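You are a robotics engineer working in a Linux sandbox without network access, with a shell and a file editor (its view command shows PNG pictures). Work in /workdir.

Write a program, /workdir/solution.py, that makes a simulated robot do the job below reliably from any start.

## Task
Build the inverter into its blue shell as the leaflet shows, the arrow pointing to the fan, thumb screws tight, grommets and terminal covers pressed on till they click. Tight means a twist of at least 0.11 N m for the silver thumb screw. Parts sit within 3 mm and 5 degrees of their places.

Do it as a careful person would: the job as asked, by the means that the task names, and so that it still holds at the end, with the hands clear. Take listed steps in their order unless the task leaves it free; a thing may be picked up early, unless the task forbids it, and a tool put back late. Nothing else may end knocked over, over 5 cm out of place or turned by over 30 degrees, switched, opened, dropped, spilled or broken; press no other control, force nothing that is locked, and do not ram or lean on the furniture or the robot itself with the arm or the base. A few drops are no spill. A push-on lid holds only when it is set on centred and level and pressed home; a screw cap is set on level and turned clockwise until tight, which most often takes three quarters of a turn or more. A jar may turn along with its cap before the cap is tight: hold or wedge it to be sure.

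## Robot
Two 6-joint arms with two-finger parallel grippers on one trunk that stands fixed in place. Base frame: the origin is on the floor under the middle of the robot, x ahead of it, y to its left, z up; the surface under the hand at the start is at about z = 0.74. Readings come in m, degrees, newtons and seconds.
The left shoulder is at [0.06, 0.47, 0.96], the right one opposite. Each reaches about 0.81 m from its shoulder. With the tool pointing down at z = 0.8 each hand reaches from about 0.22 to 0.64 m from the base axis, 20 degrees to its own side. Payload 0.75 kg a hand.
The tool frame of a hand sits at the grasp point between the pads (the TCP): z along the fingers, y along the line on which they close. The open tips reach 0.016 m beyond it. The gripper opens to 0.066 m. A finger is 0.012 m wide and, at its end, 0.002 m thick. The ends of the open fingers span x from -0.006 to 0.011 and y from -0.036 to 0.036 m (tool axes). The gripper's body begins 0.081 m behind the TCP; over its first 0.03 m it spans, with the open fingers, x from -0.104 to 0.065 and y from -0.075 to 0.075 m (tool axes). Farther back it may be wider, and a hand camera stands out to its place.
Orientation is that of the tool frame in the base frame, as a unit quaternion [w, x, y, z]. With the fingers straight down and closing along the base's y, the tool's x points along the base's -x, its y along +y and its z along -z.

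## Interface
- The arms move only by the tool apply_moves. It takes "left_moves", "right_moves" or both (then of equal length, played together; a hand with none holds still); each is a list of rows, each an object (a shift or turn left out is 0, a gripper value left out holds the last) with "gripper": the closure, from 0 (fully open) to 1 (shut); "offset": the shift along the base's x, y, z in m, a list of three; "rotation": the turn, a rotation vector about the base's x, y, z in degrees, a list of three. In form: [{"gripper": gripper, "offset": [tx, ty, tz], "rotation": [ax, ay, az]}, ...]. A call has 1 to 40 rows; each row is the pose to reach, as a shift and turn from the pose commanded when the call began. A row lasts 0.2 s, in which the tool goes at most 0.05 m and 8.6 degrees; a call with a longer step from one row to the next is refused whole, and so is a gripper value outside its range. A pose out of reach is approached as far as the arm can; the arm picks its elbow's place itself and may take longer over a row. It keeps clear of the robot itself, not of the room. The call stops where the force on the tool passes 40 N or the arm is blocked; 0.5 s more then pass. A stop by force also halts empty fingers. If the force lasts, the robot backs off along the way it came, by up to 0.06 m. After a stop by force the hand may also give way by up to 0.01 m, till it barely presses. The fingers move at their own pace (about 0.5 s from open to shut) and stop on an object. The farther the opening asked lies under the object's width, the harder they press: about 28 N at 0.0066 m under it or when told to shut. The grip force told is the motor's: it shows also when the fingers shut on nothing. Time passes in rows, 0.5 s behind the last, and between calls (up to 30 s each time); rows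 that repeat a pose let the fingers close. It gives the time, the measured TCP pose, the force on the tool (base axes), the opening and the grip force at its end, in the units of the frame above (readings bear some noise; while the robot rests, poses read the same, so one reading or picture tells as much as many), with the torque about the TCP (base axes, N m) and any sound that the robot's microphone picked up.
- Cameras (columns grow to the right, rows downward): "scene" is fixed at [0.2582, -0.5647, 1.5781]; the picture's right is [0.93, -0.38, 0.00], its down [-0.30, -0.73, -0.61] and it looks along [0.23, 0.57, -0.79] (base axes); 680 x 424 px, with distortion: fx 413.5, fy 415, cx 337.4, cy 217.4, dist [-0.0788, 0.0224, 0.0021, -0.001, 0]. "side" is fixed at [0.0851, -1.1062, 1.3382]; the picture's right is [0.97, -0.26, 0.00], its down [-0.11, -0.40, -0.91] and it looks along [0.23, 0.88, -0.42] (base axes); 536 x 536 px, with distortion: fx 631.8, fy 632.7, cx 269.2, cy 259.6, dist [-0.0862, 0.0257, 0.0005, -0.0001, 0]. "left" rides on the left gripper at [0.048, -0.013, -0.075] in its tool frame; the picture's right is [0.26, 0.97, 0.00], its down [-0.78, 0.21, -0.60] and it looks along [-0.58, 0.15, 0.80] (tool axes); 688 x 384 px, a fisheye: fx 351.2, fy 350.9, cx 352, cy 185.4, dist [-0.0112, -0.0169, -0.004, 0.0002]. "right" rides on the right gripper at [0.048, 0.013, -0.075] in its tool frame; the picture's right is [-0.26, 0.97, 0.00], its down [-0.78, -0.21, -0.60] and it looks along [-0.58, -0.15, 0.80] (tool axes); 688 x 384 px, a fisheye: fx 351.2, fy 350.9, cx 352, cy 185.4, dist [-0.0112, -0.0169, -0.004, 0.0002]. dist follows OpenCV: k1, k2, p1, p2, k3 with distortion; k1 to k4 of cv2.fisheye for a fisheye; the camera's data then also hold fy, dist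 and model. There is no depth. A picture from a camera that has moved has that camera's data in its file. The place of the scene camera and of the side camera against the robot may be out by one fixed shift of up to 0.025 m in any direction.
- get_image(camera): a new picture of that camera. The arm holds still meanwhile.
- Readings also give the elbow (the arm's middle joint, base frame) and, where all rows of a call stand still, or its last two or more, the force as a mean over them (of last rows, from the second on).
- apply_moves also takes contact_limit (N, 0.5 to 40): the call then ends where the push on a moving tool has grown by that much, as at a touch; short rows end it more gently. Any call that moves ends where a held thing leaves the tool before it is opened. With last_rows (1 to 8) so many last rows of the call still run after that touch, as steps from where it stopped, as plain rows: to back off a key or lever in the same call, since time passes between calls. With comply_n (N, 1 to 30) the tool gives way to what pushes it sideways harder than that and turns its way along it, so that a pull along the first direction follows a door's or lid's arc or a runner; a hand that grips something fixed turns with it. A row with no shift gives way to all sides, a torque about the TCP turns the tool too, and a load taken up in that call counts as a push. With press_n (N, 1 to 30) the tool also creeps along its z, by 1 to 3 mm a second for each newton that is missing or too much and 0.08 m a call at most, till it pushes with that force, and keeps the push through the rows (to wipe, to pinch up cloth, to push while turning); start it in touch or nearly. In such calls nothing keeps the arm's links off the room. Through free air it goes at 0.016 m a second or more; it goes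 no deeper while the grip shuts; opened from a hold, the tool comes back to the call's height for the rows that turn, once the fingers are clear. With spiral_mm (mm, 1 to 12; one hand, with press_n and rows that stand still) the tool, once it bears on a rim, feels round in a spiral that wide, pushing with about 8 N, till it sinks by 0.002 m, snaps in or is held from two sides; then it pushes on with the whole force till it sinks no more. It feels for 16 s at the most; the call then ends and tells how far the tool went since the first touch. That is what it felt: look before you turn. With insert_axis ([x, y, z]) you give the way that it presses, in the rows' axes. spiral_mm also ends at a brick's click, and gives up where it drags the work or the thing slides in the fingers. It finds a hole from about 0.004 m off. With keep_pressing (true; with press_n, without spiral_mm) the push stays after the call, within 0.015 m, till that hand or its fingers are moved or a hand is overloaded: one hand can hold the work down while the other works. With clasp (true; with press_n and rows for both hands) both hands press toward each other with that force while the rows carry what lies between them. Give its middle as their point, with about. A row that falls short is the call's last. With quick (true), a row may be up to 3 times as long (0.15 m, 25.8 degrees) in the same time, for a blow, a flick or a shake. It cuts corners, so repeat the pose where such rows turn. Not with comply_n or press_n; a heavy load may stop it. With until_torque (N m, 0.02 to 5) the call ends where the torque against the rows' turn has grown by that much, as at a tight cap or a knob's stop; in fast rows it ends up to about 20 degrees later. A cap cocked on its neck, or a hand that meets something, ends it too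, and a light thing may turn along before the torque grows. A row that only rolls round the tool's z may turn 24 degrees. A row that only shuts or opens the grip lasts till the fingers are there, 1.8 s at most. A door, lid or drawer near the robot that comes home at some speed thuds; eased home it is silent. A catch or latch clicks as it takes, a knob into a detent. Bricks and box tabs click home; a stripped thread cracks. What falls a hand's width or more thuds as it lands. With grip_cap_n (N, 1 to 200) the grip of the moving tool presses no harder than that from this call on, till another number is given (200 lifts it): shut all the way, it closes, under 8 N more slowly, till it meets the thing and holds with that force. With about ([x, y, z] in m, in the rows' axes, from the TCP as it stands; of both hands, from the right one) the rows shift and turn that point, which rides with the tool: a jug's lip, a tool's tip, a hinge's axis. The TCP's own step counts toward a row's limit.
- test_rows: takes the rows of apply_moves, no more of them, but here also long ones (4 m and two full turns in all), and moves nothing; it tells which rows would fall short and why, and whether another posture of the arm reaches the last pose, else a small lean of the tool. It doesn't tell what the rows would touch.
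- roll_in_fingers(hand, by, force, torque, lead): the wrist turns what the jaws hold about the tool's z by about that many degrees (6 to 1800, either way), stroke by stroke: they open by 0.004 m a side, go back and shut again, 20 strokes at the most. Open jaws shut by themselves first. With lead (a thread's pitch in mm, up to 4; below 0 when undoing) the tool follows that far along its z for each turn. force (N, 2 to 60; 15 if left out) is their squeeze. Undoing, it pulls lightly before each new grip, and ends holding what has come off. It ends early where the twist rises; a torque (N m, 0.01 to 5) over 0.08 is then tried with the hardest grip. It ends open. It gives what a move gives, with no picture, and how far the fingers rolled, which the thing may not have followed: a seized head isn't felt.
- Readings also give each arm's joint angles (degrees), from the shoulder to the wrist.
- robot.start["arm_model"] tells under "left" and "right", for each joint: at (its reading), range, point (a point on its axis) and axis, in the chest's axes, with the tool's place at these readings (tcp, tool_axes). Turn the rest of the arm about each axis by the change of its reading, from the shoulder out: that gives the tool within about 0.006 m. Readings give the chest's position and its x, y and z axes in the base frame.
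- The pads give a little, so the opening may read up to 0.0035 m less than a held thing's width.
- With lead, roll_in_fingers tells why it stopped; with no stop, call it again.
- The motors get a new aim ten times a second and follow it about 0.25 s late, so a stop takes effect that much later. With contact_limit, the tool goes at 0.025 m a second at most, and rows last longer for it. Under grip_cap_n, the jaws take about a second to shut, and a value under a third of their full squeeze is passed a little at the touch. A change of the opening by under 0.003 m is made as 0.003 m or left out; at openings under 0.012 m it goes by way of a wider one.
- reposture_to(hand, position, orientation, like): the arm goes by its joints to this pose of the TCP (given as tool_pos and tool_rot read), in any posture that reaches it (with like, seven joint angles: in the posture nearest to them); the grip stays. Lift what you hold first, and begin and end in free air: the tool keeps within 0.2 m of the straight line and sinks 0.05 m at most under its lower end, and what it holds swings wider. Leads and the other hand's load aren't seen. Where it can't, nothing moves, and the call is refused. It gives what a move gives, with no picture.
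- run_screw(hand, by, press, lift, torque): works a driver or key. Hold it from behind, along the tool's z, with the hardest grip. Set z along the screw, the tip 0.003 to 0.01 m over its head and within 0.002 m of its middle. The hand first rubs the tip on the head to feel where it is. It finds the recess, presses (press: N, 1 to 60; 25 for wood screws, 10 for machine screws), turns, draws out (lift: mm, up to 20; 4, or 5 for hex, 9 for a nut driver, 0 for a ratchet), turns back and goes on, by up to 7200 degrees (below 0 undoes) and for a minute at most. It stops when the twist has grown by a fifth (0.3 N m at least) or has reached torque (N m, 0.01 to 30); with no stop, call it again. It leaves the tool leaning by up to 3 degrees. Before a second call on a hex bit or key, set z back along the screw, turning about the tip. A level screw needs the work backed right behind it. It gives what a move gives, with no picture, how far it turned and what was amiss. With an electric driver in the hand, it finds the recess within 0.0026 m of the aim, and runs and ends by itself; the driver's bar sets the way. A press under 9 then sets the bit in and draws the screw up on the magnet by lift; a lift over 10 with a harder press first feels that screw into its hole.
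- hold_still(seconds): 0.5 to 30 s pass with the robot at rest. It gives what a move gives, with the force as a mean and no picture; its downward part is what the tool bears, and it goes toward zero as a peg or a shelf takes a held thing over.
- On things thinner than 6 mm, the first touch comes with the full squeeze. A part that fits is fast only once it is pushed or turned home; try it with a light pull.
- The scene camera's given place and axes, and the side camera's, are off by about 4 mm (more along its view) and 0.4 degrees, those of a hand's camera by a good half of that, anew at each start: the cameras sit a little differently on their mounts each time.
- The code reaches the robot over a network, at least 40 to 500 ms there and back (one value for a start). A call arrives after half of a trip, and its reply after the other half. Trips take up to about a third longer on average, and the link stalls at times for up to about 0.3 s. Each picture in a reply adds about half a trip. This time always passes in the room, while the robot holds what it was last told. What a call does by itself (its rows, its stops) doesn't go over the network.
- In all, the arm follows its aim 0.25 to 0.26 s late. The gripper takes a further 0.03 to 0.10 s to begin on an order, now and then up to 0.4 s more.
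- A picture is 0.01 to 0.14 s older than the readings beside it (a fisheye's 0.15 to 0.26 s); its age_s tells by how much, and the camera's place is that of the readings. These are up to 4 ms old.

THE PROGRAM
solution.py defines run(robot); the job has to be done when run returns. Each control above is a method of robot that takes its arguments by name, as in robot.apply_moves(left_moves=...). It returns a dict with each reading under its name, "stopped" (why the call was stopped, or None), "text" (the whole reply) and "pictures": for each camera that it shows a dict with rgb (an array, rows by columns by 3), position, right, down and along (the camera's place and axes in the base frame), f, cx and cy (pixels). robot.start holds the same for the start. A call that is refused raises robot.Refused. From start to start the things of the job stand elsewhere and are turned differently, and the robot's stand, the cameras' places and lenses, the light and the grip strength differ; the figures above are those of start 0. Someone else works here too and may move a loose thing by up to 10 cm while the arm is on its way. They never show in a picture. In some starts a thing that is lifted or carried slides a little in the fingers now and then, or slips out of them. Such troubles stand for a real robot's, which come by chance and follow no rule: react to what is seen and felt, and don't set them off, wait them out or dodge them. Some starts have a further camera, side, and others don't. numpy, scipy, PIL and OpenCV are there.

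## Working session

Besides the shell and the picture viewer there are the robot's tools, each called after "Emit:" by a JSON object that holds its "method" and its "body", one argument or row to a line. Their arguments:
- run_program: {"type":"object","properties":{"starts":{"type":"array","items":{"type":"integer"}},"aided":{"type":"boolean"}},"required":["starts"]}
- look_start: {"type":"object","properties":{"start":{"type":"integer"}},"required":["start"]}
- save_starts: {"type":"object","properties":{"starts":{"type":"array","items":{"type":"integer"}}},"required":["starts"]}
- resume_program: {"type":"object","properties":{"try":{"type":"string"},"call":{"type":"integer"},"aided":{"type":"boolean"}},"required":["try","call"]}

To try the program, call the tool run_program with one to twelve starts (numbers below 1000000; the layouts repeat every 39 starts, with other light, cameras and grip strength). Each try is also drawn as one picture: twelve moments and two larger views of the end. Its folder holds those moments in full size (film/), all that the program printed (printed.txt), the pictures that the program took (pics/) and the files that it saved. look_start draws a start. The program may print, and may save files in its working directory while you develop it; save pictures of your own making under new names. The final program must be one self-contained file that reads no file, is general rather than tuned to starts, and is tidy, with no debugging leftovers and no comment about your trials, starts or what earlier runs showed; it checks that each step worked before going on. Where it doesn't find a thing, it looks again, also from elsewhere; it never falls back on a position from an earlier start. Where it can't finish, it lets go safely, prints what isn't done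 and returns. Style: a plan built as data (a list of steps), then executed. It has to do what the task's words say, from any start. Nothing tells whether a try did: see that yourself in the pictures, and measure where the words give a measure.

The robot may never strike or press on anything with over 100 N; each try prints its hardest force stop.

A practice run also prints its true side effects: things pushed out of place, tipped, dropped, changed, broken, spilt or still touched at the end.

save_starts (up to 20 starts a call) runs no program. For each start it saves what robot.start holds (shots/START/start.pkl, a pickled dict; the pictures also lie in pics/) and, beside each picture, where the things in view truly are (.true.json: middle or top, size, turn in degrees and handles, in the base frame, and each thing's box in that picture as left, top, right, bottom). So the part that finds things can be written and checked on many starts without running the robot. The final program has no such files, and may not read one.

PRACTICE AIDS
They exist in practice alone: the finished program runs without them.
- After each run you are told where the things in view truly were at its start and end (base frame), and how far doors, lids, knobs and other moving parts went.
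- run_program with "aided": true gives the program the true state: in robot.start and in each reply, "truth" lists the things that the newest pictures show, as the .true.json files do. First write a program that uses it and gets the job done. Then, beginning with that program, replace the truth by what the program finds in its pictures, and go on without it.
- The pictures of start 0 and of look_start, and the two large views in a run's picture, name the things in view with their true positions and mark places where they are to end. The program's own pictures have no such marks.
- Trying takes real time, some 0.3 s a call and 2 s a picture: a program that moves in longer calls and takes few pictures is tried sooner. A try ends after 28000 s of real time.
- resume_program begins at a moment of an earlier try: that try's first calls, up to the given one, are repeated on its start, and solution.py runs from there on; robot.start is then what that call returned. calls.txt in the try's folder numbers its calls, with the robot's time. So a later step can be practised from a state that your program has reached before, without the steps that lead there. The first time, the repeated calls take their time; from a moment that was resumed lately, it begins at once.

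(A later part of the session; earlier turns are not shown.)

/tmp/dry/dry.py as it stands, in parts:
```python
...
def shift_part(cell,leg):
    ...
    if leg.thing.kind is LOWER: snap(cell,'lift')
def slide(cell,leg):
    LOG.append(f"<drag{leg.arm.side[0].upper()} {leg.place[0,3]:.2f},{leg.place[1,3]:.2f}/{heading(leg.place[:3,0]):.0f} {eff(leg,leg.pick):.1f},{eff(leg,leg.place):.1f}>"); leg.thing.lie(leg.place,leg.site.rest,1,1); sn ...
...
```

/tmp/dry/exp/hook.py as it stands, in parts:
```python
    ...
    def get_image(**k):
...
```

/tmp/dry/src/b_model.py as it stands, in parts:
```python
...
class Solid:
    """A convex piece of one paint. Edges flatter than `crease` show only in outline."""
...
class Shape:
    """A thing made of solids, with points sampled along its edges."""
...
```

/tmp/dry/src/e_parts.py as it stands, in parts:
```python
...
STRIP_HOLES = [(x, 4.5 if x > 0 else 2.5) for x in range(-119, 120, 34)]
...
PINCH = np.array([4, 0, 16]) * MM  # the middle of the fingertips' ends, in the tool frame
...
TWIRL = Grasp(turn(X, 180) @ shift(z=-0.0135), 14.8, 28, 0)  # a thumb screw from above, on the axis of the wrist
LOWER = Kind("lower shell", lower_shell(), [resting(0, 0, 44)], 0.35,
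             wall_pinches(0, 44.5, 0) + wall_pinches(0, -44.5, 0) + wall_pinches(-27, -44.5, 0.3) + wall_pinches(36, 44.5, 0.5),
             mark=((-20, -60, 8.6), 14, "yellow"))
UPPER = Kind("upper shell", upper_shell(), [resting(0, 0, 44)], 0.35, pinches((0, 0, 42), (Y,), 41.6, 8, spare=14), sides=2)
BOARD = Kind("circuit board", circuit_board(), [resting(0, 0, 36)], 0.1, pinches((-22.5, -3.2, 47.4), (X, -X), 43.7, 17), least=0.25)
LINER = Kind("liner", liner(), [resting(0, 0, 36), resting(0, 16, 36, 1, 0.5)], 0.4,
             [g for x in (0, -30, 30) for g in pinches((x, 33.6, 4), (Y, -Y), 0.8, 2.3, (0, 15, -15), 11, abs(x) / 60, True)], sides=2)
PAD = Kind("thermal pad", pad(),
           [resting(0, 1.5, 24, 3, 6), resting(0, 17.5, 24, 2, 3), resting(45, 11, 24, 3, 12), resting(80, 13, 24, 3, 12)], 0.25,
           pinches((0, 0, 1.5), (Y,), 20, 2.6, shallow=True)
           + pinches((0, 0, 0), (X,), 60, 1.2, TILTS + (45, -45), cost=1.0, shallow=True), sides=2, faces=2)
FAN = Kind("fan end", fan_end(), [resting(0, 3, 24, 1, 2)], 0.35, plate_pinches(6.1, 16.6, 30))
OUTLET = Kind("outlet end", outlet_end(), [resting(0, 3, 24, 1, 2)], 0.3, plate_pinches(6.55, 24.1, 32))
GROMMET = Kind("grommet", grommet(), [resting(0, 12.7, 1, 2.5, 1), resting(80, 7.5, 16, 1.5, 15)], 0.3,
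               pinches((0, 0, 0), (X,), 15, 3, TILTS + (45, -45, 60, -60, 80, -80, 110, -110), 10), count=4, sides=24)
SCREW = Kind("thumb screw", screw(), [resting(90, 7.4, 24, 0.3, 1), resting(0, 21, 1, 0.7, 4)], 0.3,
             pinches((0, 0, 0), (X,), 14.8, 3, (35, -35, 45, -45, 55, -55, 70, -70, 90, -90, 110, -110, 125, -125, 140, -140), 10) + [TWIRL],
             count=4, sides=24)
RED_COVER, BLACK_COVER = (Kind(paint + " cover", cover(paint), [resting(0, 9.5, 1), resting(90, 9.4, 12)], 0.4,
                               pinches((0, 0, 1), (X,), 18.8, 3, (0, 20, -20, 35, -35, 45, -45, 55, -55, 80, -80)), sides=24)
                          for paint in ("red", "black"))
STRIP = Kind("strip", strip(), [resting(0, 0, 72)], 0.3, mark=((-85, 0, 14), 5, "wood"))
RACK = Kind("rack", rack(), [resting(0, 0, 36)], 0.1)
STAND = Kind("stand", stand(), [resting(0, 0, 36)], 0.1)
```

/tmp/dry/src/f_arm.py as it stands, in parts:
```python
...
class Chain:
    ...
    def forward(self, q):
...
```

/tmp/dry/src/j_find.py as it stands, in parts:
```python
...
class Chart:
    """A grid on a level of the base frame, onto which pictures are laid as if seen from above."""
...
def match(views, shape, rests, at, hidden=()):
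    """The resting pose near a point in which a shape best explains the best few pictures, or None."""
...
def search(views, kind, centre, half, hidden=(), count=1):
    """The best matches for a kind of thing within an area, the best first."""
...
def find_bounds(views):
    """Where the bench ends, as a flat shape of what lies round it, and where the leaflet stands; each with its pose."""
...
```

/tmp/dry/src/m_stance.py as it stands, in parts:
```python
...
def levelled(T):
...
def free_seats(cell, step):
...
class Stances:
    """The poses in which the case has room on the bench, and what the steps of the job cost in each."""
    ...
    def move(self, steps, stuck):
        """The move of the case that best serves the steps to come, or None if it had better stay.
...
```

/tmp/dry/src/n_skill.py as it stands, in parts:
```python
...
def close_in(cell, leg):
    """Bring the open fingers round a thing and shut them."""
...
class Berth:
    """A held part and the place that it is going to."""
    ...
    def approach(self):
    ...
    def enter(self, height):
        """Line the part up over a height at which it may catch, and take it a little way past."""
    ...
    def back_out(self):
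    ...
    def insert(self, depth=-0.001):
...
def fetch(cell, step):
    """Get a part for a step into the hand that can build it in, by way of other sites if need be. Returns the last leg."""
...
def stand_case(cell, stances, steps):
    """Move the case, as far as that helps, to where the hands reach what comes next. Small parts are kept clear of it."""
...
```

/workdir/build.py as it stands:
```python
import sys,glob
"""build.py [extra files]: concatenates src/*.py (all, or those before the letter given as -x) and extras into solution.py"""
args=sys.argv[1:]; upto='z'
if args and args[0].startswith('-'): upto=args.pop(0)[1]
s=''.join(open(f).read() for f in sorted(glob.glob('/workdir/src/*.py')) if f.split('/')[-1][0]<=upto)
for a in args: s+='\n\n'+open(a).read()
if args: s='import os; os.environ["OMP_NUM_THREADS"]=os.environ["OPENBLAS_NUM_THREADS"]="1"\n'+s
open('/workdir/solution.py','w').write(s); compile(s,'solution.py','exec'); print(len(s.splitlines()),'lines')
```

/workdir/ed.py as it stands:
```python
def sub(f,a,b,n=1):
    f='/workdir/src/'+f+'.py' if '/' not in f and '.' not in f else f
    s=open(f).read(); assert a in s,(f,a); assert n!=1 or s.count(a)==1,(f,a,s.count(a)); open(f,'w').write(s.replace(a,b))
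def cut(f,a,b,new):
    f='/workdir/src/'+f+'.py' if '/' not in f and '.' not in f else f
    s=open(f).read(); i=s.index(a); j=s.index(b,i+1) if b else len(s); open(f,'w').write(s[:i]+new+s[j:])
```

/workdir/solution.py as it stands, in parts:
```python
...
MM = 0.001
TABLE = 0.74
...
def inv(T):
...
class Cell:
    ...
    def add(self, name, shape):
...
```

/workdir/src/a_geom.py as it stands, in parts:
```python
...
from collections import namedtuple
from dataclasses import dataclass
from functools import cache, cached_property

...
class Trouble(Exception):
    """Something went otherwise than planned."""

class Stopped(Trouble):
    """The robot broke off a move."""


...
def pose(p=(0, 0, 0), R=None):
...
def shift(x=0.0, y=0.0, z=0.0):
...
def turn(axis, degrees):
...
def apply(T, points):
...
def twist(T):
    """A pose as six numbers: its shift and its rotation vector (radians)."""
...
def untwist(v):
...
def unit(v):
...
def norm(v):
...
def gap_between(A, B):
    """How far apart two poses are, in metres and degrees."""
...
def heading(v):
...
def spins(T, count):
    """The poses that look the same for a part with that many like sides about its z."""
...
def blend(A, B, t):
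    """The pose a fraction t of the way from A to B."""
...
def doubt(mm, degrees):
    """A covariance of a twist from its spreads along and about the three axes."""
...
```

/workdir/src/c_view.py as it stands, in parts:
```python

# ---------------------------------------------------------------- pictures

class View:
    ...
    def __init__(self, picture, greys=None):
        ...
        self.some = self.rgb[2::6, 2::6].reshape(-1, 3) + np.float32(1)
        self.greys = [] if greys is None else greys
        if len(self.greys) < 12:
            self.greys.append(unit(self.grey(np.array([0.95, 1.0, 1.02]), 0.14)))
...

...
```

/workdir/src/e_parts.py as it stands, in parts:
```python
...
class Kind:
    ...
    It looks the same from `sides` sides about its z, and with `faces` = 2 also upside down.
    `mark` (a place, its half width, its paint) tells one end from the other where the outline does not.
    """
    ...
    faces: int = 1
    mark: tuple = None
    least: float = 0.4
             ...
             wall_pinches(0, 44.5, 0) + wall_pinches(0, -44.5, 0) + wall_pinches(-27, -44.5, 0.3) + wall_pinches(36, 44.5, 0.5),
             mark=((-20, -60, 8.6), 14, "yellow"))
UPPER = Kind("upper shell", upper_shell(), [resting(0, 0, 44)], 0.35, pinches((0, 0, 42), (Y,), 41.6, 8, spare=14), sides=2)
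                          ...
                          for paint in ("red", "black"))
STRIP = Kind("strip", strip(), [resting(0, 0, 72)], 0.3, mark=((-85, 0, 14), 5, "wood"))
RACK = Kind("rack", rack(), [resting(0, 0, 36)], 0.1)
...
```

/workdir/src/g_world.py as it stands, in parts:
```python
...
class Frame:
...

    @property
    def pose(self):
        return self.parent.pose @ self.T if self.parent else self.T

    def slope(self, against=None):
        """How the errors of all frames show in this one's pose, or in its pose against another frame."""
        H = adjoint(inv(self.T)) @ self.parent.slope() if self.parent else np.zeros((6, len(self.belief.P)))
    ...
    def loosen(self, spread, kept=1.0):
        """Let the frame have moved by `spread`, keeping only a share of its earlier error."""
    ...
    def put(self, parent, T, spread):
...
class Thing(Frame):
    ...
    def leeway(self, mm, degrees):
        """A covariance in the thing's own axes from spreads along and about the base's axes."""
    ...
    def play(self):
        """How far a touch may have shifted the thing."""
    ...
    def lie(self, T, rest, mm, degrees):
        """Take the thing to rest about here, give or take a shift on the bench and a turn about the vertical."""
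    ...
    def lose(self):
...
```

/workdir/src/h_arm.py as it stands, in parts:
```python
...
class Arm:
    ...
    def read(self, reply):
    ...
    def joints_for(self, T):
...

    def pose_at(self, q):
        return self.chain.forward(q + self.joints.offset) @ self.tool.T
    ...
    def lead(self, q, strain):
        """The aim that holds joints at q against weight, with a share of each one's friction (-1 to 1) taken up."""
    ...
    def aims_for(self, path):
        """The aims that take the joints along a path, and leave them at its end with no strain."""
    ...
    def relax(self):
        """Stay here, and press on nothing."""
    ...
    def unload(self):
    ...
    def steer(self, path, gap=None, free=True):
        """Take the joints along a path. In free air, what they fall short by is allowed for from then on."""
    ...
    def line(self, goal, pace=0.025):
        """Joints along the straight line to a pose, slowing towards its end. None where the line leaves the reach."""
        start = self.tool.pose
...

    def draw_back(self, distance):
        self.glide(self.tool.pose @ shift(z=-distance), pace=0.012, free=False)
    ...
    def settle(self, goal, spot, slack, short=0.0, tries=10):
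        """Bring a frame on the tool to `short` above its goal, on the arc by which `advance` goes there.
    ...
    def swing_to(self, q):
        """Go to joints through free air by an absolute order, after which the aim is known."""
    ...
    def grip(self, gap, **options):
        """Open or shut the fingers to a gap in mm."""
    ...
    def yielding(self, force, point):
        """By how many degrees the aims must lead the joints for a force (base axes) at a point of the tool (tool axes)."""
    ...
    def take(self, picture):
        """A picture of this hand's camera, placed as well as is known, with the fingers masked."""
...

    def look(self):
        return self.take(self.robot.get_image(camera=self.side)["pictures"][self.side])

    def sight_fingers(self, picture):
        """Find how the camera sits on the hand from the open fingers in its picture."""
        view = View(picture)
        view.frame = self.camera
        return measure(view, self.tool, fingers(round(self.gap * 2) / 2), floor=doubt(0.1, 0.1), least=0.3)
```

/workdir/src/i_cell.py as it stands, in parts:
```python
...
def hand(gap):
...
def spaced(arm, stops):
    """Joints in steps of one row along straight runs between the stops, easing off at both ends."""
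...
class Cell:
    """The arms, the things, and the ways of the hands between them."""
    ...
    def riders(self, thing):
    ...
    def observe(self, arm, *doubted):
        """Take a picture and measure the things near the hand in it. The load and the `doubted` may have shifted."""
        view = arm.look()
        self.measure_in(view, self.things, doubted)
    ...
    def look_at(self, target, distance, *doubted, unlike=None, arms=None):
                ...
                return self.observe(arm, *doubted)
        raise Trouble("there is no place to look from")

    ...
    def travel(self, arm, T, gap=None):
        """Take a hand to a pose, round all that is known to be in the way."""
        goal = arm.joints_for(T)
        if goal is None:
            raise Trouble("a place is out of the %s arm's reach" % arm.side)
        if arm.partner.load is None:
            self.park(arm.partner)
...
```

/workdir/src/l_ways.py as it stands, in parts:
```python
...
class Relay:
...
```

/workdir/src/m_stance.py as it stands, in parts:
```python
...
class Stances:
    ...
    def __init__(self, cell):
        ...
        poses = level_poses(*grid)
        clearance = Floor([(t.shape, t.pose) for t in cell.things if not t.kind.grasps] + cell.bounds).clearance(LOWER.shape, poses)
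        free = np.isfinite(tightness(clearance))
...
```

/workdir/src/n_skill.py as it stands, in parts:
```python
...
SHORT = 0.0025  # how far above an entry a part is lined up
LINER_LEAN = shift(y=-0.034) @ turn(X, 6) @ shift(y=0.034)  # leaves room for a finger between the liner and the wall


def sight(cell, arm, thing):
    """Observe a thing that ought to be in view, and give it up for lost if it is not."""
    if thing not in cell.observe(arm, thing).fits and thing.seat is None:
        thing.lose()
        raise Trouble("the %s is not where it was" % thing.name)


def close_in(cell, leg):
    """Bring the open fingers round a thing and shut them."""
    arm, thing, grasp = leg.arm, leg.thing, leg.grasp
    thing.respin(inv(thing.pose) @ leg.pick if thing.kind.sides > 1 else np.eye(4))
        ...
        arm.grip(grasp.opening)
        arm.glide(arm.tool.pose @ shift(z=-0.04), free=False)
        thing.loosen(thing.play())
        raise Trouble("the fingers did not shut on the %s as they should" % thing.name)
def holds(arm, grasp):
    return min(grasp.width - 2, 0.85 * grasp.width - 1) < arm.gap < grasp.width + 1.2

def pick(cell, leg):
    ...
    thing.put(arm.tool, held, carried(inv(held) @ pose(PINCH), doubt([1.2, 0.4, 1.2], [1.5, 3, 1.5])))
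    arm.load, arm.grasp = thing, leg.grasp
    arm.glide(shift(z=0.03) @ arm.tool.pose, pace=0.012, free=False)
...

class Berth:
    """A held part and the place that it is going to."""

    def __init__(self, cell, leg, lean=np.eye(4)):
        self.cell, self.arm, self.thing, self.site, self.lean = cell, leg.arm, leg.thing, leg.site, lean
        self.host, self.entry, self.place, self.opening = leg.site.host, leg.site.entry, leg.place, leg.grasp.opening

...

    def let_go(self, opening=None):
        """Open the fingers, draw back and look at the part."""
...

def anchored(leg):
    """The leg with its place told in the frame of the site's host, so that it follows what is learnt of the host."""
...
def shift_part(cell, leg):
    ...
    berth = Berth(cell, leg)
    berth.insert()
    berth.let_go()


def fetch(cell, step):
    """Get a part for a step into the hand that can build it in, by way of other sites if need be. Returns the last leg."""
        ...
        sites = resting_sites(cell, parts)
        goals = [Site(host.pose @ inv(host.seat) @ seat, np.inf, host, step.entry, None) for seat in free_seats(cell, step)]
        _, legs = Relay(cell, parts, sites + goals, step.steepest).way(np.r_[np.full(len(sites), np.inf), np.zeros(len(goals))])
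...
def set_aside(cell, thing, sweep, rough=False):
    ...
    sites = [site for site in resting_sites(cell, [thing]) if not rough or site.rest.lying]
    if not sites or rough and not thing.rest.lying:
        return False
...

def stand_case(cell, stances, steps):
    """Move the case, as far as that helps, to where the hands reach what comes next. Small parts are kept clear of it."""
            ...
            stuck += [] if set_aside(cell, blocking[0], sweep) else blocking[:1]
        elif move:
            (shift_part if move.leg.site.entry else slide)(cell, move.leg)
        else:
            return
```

```bash
cd /workdir; cat > src/k_survey.py <<'EOF'


# ---------------------------------------------------------------- looking over the bench

TOUR = [(0.28, 0.46), (0.28, 0.26), (0.28, 0.06), (0.47, 0.06), (0.47, 0.26), (0.47, 0.46), (0.65, 0.4), (0.65, 0.22), (0.63, 0.04)]
WHOLE_BENCH = (0.48, 0.0), (0.31, 0.58)


def calibrate(cell):
    """Find how each camera sits on its hand, and park the arms."""
    for arm in cell.arms:
        seen = arm.sight_fingers(cell.robot.start["pictures"][arm.side])
        arm.swing_to(PARKED)
        if not (seen or arm.sight_fingers(arm.picture())):
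            raise Trouble("the %s camera does not show its fingers" % arm.side)


def tour(cell):
    """Pictures of the whole bench, from each hand over its own half."""
    views = []
    for arm, (x, y) in itertools.product(cell.arms, TOUR):
        with suppress(Blind):
            views.append(cell.look_at((x, -y * arm.chain.sense, TABLE), 0.25, arms=[arm]))
    return views


def revisit(cell, views, things):
    """Measure things in earlier pictures, which also tells better where those were taken from."""
    present = [arm.reply for arm in cell.arms]
    for view in views:
        view.arm.read(view.reply)
        cell.measure_in(view, things)
    for arm, reply in zip(cell.arms, present):
        arm.read(reply)
    for view in views:
        view.T = view.arm.chain.forward(view.q + view.arm.joints.offset) @ view.arm.camera.T


def known(cell, kind):
    """What is not to be mistaken for a kind of thing."""
    return cell.scenery([] if kind is SCREW or not kind.small else cell.all(STRIP))[:-1] + cell.bounds[:1]


def oriented(views, kind, T):
    """A pose or its reverse, whichever the pictures show the thing's marks for."""
    def marks(T):
        places, half, paint = kind.marks
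        return sum(Chart(p, half * MM, MM).share(views, paint).mean() for p in apply(T, np.array(places) * MM))

    return max(spins(T, 2), key=marks) if kind.marks else T


def inspect(cell, thing, kind, spot):
    """Look closely whether a lost thing lies at a spot, and how; from another side too if one picture leaves doubt."""
    views = []
    with suppress(Blind):
        while len(views) < 2:
            views.append(cell.look_at(spot, 0.14 + 0.8 * kind.shape.radius, unlike=views[0] if views else None))
            found = match(views, kind.shape, kind.rests, spot, known(cell, kind))
            if found is None or found.score < kind.sure:
                continue
            thing.lie(oriented(views, kind, found.T), found.rest, 2, 10)
            cell.measure_in(views[-1], cell.riders(thing))
            if max([fit.cover for fit in views[-1].fits.values()], default=0) > kind.least + (0.3 if len(views) == 1 else 0.1):
                return
            thing.lose()


def find(cell, views, kind, centre, half):
    """Look for the lost things of a kind in an area of some pictures. Tells whether all have been found."""
    lost = [t for t in cell.all(kind) if t.lost]
    solids = [Solid(apply(inv(lost[0].pose) @ t.pose, s.corners) / MM, s.paint) for t in cell.riders(lost[0]) for s in t.shape.solids]
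    whole = replace(kind, shape=Shape(solids))
    for found in search(views, whole, centre, half, known(cell, kind), len(lost)):
        if lost and found.score > kind.sure / 2:
            inspect(cell, lost[0], whole, apply(found.T, kind.shape.middle))
            lost = [t for t in lost if t.lost]
    return not lost


def seek(cell, thing):
    """Find a lost thing again: near where it was last seen, or else anywhere on the bench."""
    views = []
    with suppress(Blind):
        while thing.last_seen is not None and len(views) < 2:
            spot = np.r_[thing.last_seen[:2], TABLE]
            views.append(cell.look_at(spot, 0.26, unlike=views[0] if views else None))
            if find(cell, views, thing.kind, spot, 0.13):
                return
    find(cell, views + tour(cell), thing.kind, *WHOLE_BENCH)
    if thing.lost:
        raise Trouble("the %s is nowhere to be seen" % thing.name)


def survey(cell):
    """Find all things: the large ones, by which the cameras are placed, then the small ones."""
    views = tour(cell)
    for kinds in ((LOWER, UPPER, LINER), (BOARD, FAN, OUTLET, RACK, STAND, STRIP)):
        cell.bounds = find_bounds(views)
        things = [cell.add(kind) for kind in kinds]
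        for thing in things:
            held = {RACK: FAN, STAND: LINER}.get(thing.kind)
            area = (cell.one(held).middle, 0.08) if held else WHOLE_BENCH
            for found in search(views, thing.kind, *area, known(cell, thing.kind))[:1]:
                if found.score > thing.kind.sure:
                    thing.lie(oriented(views, thing.kind, found.T), found.rest, 10, 5)
        revisit(cell, views, things)
        for thing in things:
            if not (thing.lost or thing.kind in (RACK, STAND) or any(thing in view.fits for view in views)):
                thing.lose()
    for kind in (PAD, RED_COVER, BLACK_COVER, GROMMET, SCREW):
        for _ in range(kind.count):
            cell.add(kind)
        find(cell, views, kind, *WHOLE_BENCH)
    cell.one(LOWER).seat = np.eye(4)
EOF
cat > src/o_fit.py <<'EOF'


# ---------------------------------------------------------------- building parts in

LINER_LEAN = shift(y=-0.034) @ turn(X, 6) @ shift(y=0.034)  # leaves room for a finger between the liner and the wall
PRESSES = (8, 14, 19, 23, 27, 31, 35)  # N
DEEP_TWIRL = turn(X, 180) @ shift(z=-0.0105)  # the tool's pose on a screw's seat, the fingertips just clear of the lid
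HEAD = shift(z=0.01) @ turn(X, 180)
STROKE, LAST_STROKE = 280, 28  # degrees
RISING, TIGHT = 0.095, 0.125  # N m, as read


def set_in(berth):
    berth.insert()
    berth.finish()


def lay_liner(berth):
    berth.lean = LINER_LEAN
    berth.insert()
    berth.let_go(5)
    berth.thing.seat, berth.thing.watched = berth.site.seat, False


def close_case(berth):
    set_in(berth)
    for thing in berth.cell.riders(berth.cell.one(BOARD)):
        thing.watched = False


def press_home(berth, brace=lambda force: None):
    """Line a part up and press it in, harder and harder. Tells whether it clicked."""
    arm, mouth = berth.arm, berth.entry.heights[0]
    for _ in range(4):
        berth.enter(mouth)
        arm.glide(berth.goal(0.005), pace=0.002, free=False)
        for force in PRESSES:
            brace(force)
            berth.push(force)
            clicked, caught = arm.clicked, force > PRESSES[0] and berth.off[2] > mouth - MM
            if clicked or caught or arm.force @ berth.axis > 30:
                break
        for share in (0.5, 0):
            berth.push(share * force)
            brace(share * force)
        if clicked or not caught:
            return clicked
        berth.back_out()
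    raise Trouble("the %s does not go in" % berth.thing.name)


def press_grommet(berth):
    berth.approach()
    berth.finish(fast=press_home(berth))


def press_cover(berth):
    """Press a cover onto its terminal while the other hand holds the case by its fins."""
    cell, helper, case = berth.cell, berth.arm.partner, berth.cell.one(LOWER)
    berth.approach()
    scenery = cell.scenery() + [(shape, berth.goal(0)) for shape, _ in hand(berth.opening)]
    costs = reach_costs(cell, FIN_GRASPS, case.pose)[cell.arms.index(helper)] + [crowding(g, case.pose, scenery) for g in FIN_GRASPS]
    if np.isinf(costs.min()):
        raise Trouble("the %s hand cannot hold the case" % helper.side)
    grasp = FIN_GRASPS[costs.argmin()]
    close_in(cell, Leg(case, helper, grasp, case.pose, None, None))
    try:
        hold = helper.lead(helper.q, 0)
        clicked = press_home(berth, lambda force: helper.play([hold + helper.yielding(0.8 * force * berth.axis - min(force, 10) * Z, PINCH)] * 2))
    finally:
        helper.relax()
        helper.grip(grasp.opening)
        helper.draw_back(0.04)
    berth.finish(fast=clicked)


def wind(arm, angle, press, limit):
    """Turn what the fingers hold clockwise, pressing down, until the twist passes a limit. Returns the highest twist."""
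    start, most = arm.lead(arm.q, 0) + arm.yielding(-press * Z, PINCH), 0.0
    arm.play([start] * 2)
    for turned in np.linspace(0, angle, 8)[1:]:
        arm.play([start + arm.clockwise * turned] * 2)
        most = max(most, arm.moment[2])
        if most > limit:
            break
    return most


def take_head(berth, angle):
    """Wind the open hand back for a stroke, centre it on the screw and shut it."""
    arm = berth.arm
    arm.steer(spaced(arm, [arm.q, np.r_[arm.q[:5], -arm.chain.sense * angle / 2]]), free=False)
    if berth.thing not in berth.cell.observe(arm, berth.thing, berth.cell.one(LOWER)).fits:
        raise Trouble("the thumb screw is not to be seen in its hole")
    seat = berth.host.pose @ berth.place @ shift(*berth.off[:2])
    goal = seat @ turn(Z, heading((inv(seat) @ arm.tool.pose)[:3, 0])) @ DEEP_TWIRL
    arm.settle(goal @ HEAD, HEAD, (0.6, 0.6, 0.6, 1.2, 1.2, 10), tries=6)
    arm.grip(0)
    if not holds(arm, TWIRL):
        raise Trouble("the fingers did not shut on the thumb screw")


def drive_screw(berth):
    """Put a screw into its post and turn it, stroke by stroke, until it has stood a firm twist several times running."""
    arm = berth.arm
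    berth.place = berth.place @ turn(Z, STROKE / 2 + arm.chain.sense * arm.reach(berth.goal(0))[5])
    berth.insert(0.0045)
    wind(arm, STROKE, 6, RISING)
    berth.release()
    firm = 0
    try:
        for _ in range(30):
            angle, limit = (LAST_STROKE, np.inf) if firm else (STROKE, RISING)
            take_head(berth, angle)
            with suppress(Stopped):
                firm = firm + 1 if wind(arm, angle, 2, limit) > min(limit, TIGHT) else 0
            arm.relax()
            arm.grip(TWIRL.opening)
            if firm > 3:
                break
    finally:
        arm.grip(TWIRL.opening)
        arm.draw_back(0.035)
    berth.check(fast=firm > 3)
EOF
cat > src/q_run.py <<'EOF'


def put_back(cell, arm):
    """Put the part that a hand holds back where it was taken from."""
    leg = arm.leg
    if leg.thing.rest:
        site = Site(leg.pick, 0, cell.bench, Entry((0.013,), 0.025, np.eye(4), (0.6, 0.6, 1.2, 1.5, 1.5, 1.5)), leg.thing.rest)
        leg = leg._replace(site=site, place=leg.pick)
    berth = Berth(cell, leg)
    with suppress(Trouble):
        berth.insert()
    if arm.load and not berth.let_go():
        leg.thing.lose()


def clear_away(cell):
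    """Get both hands empty and out of the way, as far as that can be done."""
    for arm in cell.arms:
        with suppress(Trouble, cell.robot.Refused):
            if arm.load:
                put_back(cell, arm)
            cell.park(arm)


def carry_out(cell, stances, steps):
    """Do the first of the steps. After a trouble the hands are cleared and the rest of the step is planned anew."""
    step, case, troubles = steps[0], cell.one(LOWER), 0
    while free_seats(cell, step):
        try:
            if troubles and not case.lost:
                cell.look_at(case.middle, 0.25, case)
            for thing in cell.things:
                if thing.lost and thing.kind not in (RACK, STAND):
                    seek(cell, thing)
            stand_case(cell, stances, steps)
            step.skill(Berth(cell, fetch(cell, step)))
        except (Trouble, cell.robot.Refused) as trouble:
            troubles += 1
            if troubles > 5 + len(step.seats):
                raise
            print("Trying again to %s: %s." % (step.text, trouble))
            clear_away(cell)


def run(robot):
    cell, steps = Cell(robot), list(PLAN)
    try:
        calibrate(cell)
        survey(cell)
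        stances = Stances(cell)
        while steps:
            carry_out(cell, stances, steps)
            print("Done:", steps.pop(0).text)
    except (Trouble, robot.Refused) as trouble:
        print("Giving up: %s." % trouble)
    clear_away(cell)
    for step in steps:
        print("Not done:", step.text)
EOF
cat > /tmp/e.py <<'EOF'
import sys; sys.path.insert(0,'/workdir')
from ed import *
sub('a_geom','''from dataclasses import dataclass
''','''from contextlib import suppress
from dataclasses import dataclass, replace
''')
sub('a_geom','''class Stopped(Trouble):''','''class Blind(Trouble):
    """No camera can get to see a spot."""


class Stopped(Trouble):''')
sub('i_cell','raise Trouble("there is no place to look from")','raise Blind("there is no place to look from")')
sub('i_cell','''        goal = arm.joints_for(T)
        if goal is None:
            raise Trouble("a place is out of the %s arm's reach" % arm.side)
''','''        goal = arm.reach(T)
''')
sub('h_arm','''    def pose_at(self, q):''','''    def reach(self, T):
        q = self.joints_for(T)
        if q is None:
            raise Trouble("a place is out of the %s arm's reach" % self.side)
        return q

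    def pose_at(self, q):''')
cut('h_arm','''        """Joints along the straight line''','''    def draw_back''','''        """Joints along the straight line to a pose, slowing towards its end."""
        start = self.tool.pose
        metres, degrees = gap_between(start, goal)
        whole = left = max(metres, degrees * 4 * MM, 0.1 * MM)
        path = []
        while left > 0:
            left = max(0.0, left - np.clip(0.45 * left, 0.8 * MM, pace))
            path.append(self.reach(blend(start, goal, 1 - left / whole)))
        return path

    def glide(self, goal, gap=None, pace=0.025, free=True):
        self.steer(self.line(goal, pace), gap, free)

''')
sub('h_arm','''        self.greys = []
''','''        self.greys, self.clockwise = [], self.chain.sense * np.eye(6)[5]
''')
sub('h_arm','''    def look(self):
        return self.take(self.robot.get_image(camera=self.side)["pictures"][self.side])
''','''    def picture(self):
        return self.robot.get_image(camera=self.side)["pictures"][self.side]
''')
sub('h_arm','''floor=doubt(0.1, 0.1), least=0.3)''','''floor=doubt(0.1, 0.1), least=0.3)[1]''')
sub('h_arm','''from the open fingers in its picture."""''','''from the open fingers in its picture. Tells whether they were seen."""''')
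sub('i_cell','view = arm.look()','view = arm.take(arm.picture())')
sub('e_parts','''    `mark` (a place, its half width, its paint) tells one end''','''    `marks` (some places, their half width, their paint) tell one end''')
sub('e_parts','    mark: tuple = None','    marks: tuple = None')
sub('e_parts','mark=((-20, -60, 8.6), 14, "yellow"))','marks=([(-20, -60, 8.6)], 14, "yellow"))')
sub('e_parts','mark=((-85, 0, 14), 5, "wood"))','marks=([(x, 0, 14) for x, _ in STRIP_HOLES[:4]], 5, "wood"))')
# ---- skills
cut('n_skill','LINER_LEAN =','def close_in','''

def sight(cell, arm, thing):
    """Observe a thing that ought to be in view, and give it up for lost if it is not."""
    if not set(cell.riders(thing)) & set(cell.observe(arm, thing).fits):
        thing.lose()
        raise Trouble("the %s is not where it was" % thing.name)


''')
sub('n_skill','''        arm.glide(arm.tool.pose @ shift(z=-0.04), free=False)
''','''        arm.draw_back(0.04)
''')
sub('n_skill','''    return min(grasp.width - 2, 0.85 * grasp.width - 1) < arm.gap < grasp.width + 1.2''',
'''    return min(grasp.width - 2, 0.85 * grasp.width - 1) < arm.gap < grasp.width + 1.2 if grasp.width else arm.gap > 2''')
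cut('n_skill','''    arm.load, arm.grasp = thing''','''class Berth''','''    arm.load, arm.leg = thing, leg
    arm.glide(pose(thing.kind.rise * Z if thing.rest else 0.03 * thing.pose[:3, 2]) @ arm.tool.pose, pace=0.012, free=False)
    if thing.kind.small:
        arm.draw_back(0.02)
    check_load(cell, arm)


def check_load(cell, arm, *doubted):
    """Observe, and make sure that the hand still holds its part. A thin one does not show in the fingers' gap."""
    thing, grasp = arm.load, arm.leg.grasp
    seen = thing in cell.observe(arm, *doubted).fits
    if not holds(arm, grasp) or (not seen and 0 < grasp.width < 2):
        arm.unload()
        thing.lose()
        raise Trouble("the %s has left the fingers" % thing.name)


''')
sub('n_skill','''    def __init__(self, cell, leg, lean=np.eye(4)):
        self.cell, self.arm, self.thing, self.site, self.lean = cell, leg.arm, leg.thing, leg.site, lean
''','''    def __init__(self, cell, leg):
        self.cell, self.arm, self.thing, self.site, self.lean = cell, leg.arm, leg.thing, leg.site, np.eye(4)
''')
sub('n_skill','''    @property
    def off(self):''','''    @property
    def axis(self):
        return (self.host.pose @ self.place)[:3, 2]

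    @property
    def off(self):''')
cut('n_skill','''    def let_go(''','''def anchored''','''    def push(self, force):
        """Press the part towards its place with about this force."""
        arm = self.arm
        arm.play([arm.lead(arm.reach(self.goal(self.off[2])), 0) + arm.yielding(-force * self.axis, self.lead[:3, 3])] * 3)

    def release(self, opening=None):
        """Open the fingers, and take the part to stay where it is, or to drop flat if it leans."""
        arm, thing, rest = self.arm, self.thing, self.site.rest
        arm.relax()
        arm.grip(opening or self.opening)
        arm.unload()
        if rest:
            thing.lie(self.host.pose @ self.place, rest, *((3, 5) if self.host is self.cell.bench else (1, 1)))
        else:
            thing.put(self.host, self.place @ untwist(self.off * (1, 1, 1, 0, 0, 1) * (self.lean[2, 2] == 1)), doubt(0, 0))
            thing.loosen(thing.leeway(1, 1))
        thing.rest, self.lean = rest, np.eye(4)

    def let_go(self, opening=None):
        """Release the part and draw back. Tells whether it is seen there."""
        self.release(opening)
        self.arm.draw_back(0.035)
        return self.seen()

    def seen(self):
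        cell, thing = self.cell, self.thing
        view = cell.observe(self.arm, thing)
        return thing in view.fits or thing in cell.look_at(thing.middle, 0.14 + 0.8 * thing.shape.radius, thing, unlike=view).fits

    def finish(self, fast=True):
        self.release()
        self.arm.draw_back(0.035)
        self.check(fast)

    def check(self, fast):
        """Take the part as built in if it is `fast` and seen to sit in its place."""
        thing = self.thing
        if not self.seen():
            thing.lose()
            raise Trouble("the %s is not to be seen in its place" % thing.name)
        if not fast:
            raise Trouble("the %s is not fast" % thing.name)
        if norm(self.off[:3]) > 0.0022 or np.degrees(norm(self.off[3:6 - thing.kind.small])) > 4:
            raise Trouble("the %s does not sit right" % thing.name)
        thing.seat = self.site.seat


''')
sub('n_skill','''    berth.insert()
    berth.let_go()
''','''    berth.insert()
    if not berth.let_go() or not leg.grasp.width:
        leg.thing.lose()
        seek(cell, leg.thing)
''')
sub('n_skill','np.inf, host, step.entry, None) for seat','np.inf, host, step.entry, None, seat) for seat')
sub('n_skill','''    if not sites or rough and not thing.rest.lying:''','''    if not sites or rough and not (thing.rest and thing.rest.lying):''')
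cut('n_skill','def slide(','def stand_case','''def slide(cell, move):
    """Drag the case along the bench."""
    arm, case = move.leg.arm, move.leg.thing
    close_in(cell, move.leg)
    try:
        for stop in [*move.sweep[3:-2:3], move.leg.place, move.leg.place]:
            if max(np.divide(gap_between(case.pose, stop), (0.005, 4))) > 1:
                hold = inv(case.pose) @ arm.tool.pose
                pull = arm.yielding(3.5 * unit((stop @ hold - arm.tool.pose)[:3, 3]), PINCH)
                arm.play([aim + pull for aim in arm.aims_for(arm.line(stop @ hold, 0.012))[:-1]])
                arm.relax()
                case.lie(levelled(arm.tool.pose @ inv(hold)), case.rest, 3, 3)
                cell.observe(arm, case)
    finally:
        arm.grip(move.leg.grasp.opening)
        case.loosen(case.leeway([1.5, 1.5, 0], [0, 0, 1]))
        arm.draw_back(0.05)
    sight(cell, arm, case)


''')
sub('n_skill','''        elif move:
            (shift_part if move.leg.site.entry else slide)(cell, move.leg)
        else:
            return''','''        elif move is None:
            return
        elif move.leg.site.entry:
            shift_part(cell, move.leg)
        else:
            slide(cell, move)''')
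sub('m_stance','''for t in cell.things if not t.kind.grasps] + cell.bounds)''','''for t in cell.things if not t.kind.grasps and not t.lost] + cell.bounds)''')
EOF
python /tmp/e.py && python build.py && python -c "import solution" && grep -c . /tmp/dry/v/a.txt && grep TROUBLE /tmp/dry/v/a.txt | cut -c1-30; sed -n 1,200p dry.py | head -70
```

```text
2369 lines
42
11 N=3112 33s worst=0.6 groL g
17 N=2797 11s worst=0.2 groL [
29 N=3099 19s worst=0.3 [covR>
27 N=4196 44s worst=0.6 [groL>
37 N=3230 34s worst=0.8 groL g
from lay import *
import copy
rng=np.random.default_rng(0)
def make(s):
    class R: start=start_of(s)
    cell=Cell(R); L,(dx,dy)=layout(s)
    for k,T in L:
        t=cell.add(k); rest=k.rests[0]
        if k is SCREW: T=T@turn(Z,90) if abs(T[2,0])>.5 else T
        if k is GROMMET and s==17 and T[2,3]<.752: T=flat(T[0,3],T[1,3],30)@k.rests[1].T; rest=k.rests[1]
        t.lie(T,rest,1,1)
    cell.bounds=[(Shape([box(*sd,(-1,0),'any') for sd in (((0,(.235+dx)*1e3),(-900,900)),((0,1000),(-900,(dy-.49)*1e3)),((0,1000),((dy+.53)*1e3,900)))],20.),shift(z=TABLE)),(leaflet(),flat(.70+dx,dy,0))]
    while min(Floor(cell.bounds[1:]).clearance(t.shape,t.pose[None])[0] for t in cell.things)<.02: cell.bounds[1]=(cell.bounds[1][0],shift(x=.01)@cell.bounds[1][1])
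    f=Floor(cell.scenery()+cell.bounds); r=np.random.default_rng(s)
    P=np.array([flat(.42+dx+.08*a,-.1+dy+.08*b)@RED_COVER.rests[0].T for a,b in r.normal(size=(200,2))]); T=P[np.flatnonzero(f.clearance(RED_COVER.shape,P)>.015)[0]]
    cell.add(RED_COVER).lie(T,RED_COVER.rests[0],1,1); cell.one(LOWER).seat=np.eye(4)
    return cell
LOG=[]; PICS=[]
def snap(cell,txt): PICS.append(draw([(t.shape,t.pose) for t in cell.things]+cell.bounds[1:],txt,280))
def eff(leg,T): return float(reach_costs(CELL,[leg.grasp],T[None])[0,CELL.arms.index(leg.arm),0])
def shift_part(cell,leg):
    LOG.append(f"[{leg.thing.name.split()[-1][:3]}{leg.arm.side[0].upper()}{'' if leg.grasp.width else '*'}>{'strip' if leg.site.host is not cell.bench else '%.2f,%.2f'%tuple(leg.place[:2,3])}{'/%.0f'%heading(leg.place[:3,0]) if leg.thing.kind is LOWER else ''} {eff(leg,leg.pick):.1f},{eff(leg,leg.place):.1f}]")
    leg.thing.lie(leg.place,leg.site.rest,1,1)
    if leg.thing.kind is LOWER: snap(cell,'lift')
def slide(cell,leg):
    LOG.append(f"<drag{leg.arm.side[0].upper()} {leg.place[0,3]:.2f},{leg.place[1,3]:.2f}/{heading(leg.place[:3,0]):.0f} {eff(leg,leg.pick):.1f},{eff(leg,leg.place):.1f}>"); leg.thing.lie(leg.place,leg.site.rest,1,1); snap(cell,'drag')
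def pick(cell,leg): pass
import dev; dev.shift_part,dev.slide,dev.pick=shift_part,slide,pick
def dry(s):
    global CELL
    t0=time.time(); CELL=cell=make(s); LOG.clear(); PICS.clear(); snap(cell,str(s)); st=Stances(cell); steps=list(PLAN); worst=0
    try:
        while steps:
            step=steps[0]
            stand_case(cell,st,steps); leg=fetch(cell,step); T=leg.site.host.pose@leg.place
            a,b=eff(leg,leg.pick),eff(leg,T); worst=max(worst,a,b)
            LOG.append(f"{step.kind.name[:3] if not step.kind is SCREW else 'scr'}{leg.arm.side[0].upper()}{steepness(leg.grasp) or ''}"+(f":{a:.1f},{b:.1f}" if max(a,b)>1 else ''))
            th=leg.thing; th.put(leg.site.host,leg.place,doubt(1,1)); th.rest=None
            th.seat=min(free_seats(cell,step),key=lambda S:norm((cell.one(LOWER).pose@S-T)[:3,3]))
            if not free_seats(cell,step): steps.pop(0)
    except Trouble as e:
        LOG.append('TROUBLE '+str(e)); snap(cell,str(e)); cv2.imwrite(f'v/fail{s}.png',PICS[-1])
        parts=loose(cell,step.kind); case=cell.one(LOWER); r=Relay(cell,parts,[Site(case.pose@q,np.inf,case,step.entry,None) for q in free_seats(cell,step)],step.steepest)
        c0=np.minimum.reduceat(r.cost.min(axis=2),r.first); [r.vet(a,b) for a,b in np.argwhere(np.isfinite(r.cost).any(axis=1))]; c1=np.minimum.reduceat(r.cost.min(axis=2),r.first)
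        LOG.append('\n   '+' | '.join(f'{x.T[0,3]:.3f},{x.T[1,3]:.3f} ax{heading(x.T[:3,2]):.0f} {a.round(1)}{b.round(1)}' for x,a,b in zip(r.sites,c0,c1))+f' held {Relay(cell,parts,resting_sites(cell,parts)).holds(True).min(axis=1)}')
    print(s,f'N={len(st.poses)} {time.time()-t0:.0f}s worst={worst:.1f}',' '.join(LOG),flush=True)
    snap(cell,'end'); P=PICS[:11]+PICS[11:][-1:]; P+=[P[0]*0]*(-len(P)%4); cv2.imwrite(f'v/dry{s}.png',np.vstack([np.hstack(P[i:i+4]) for i in range(0,len(P),4)]))
if __name__=='__main__':
    for s in sys.argv[1:]: dry(int(s))
```

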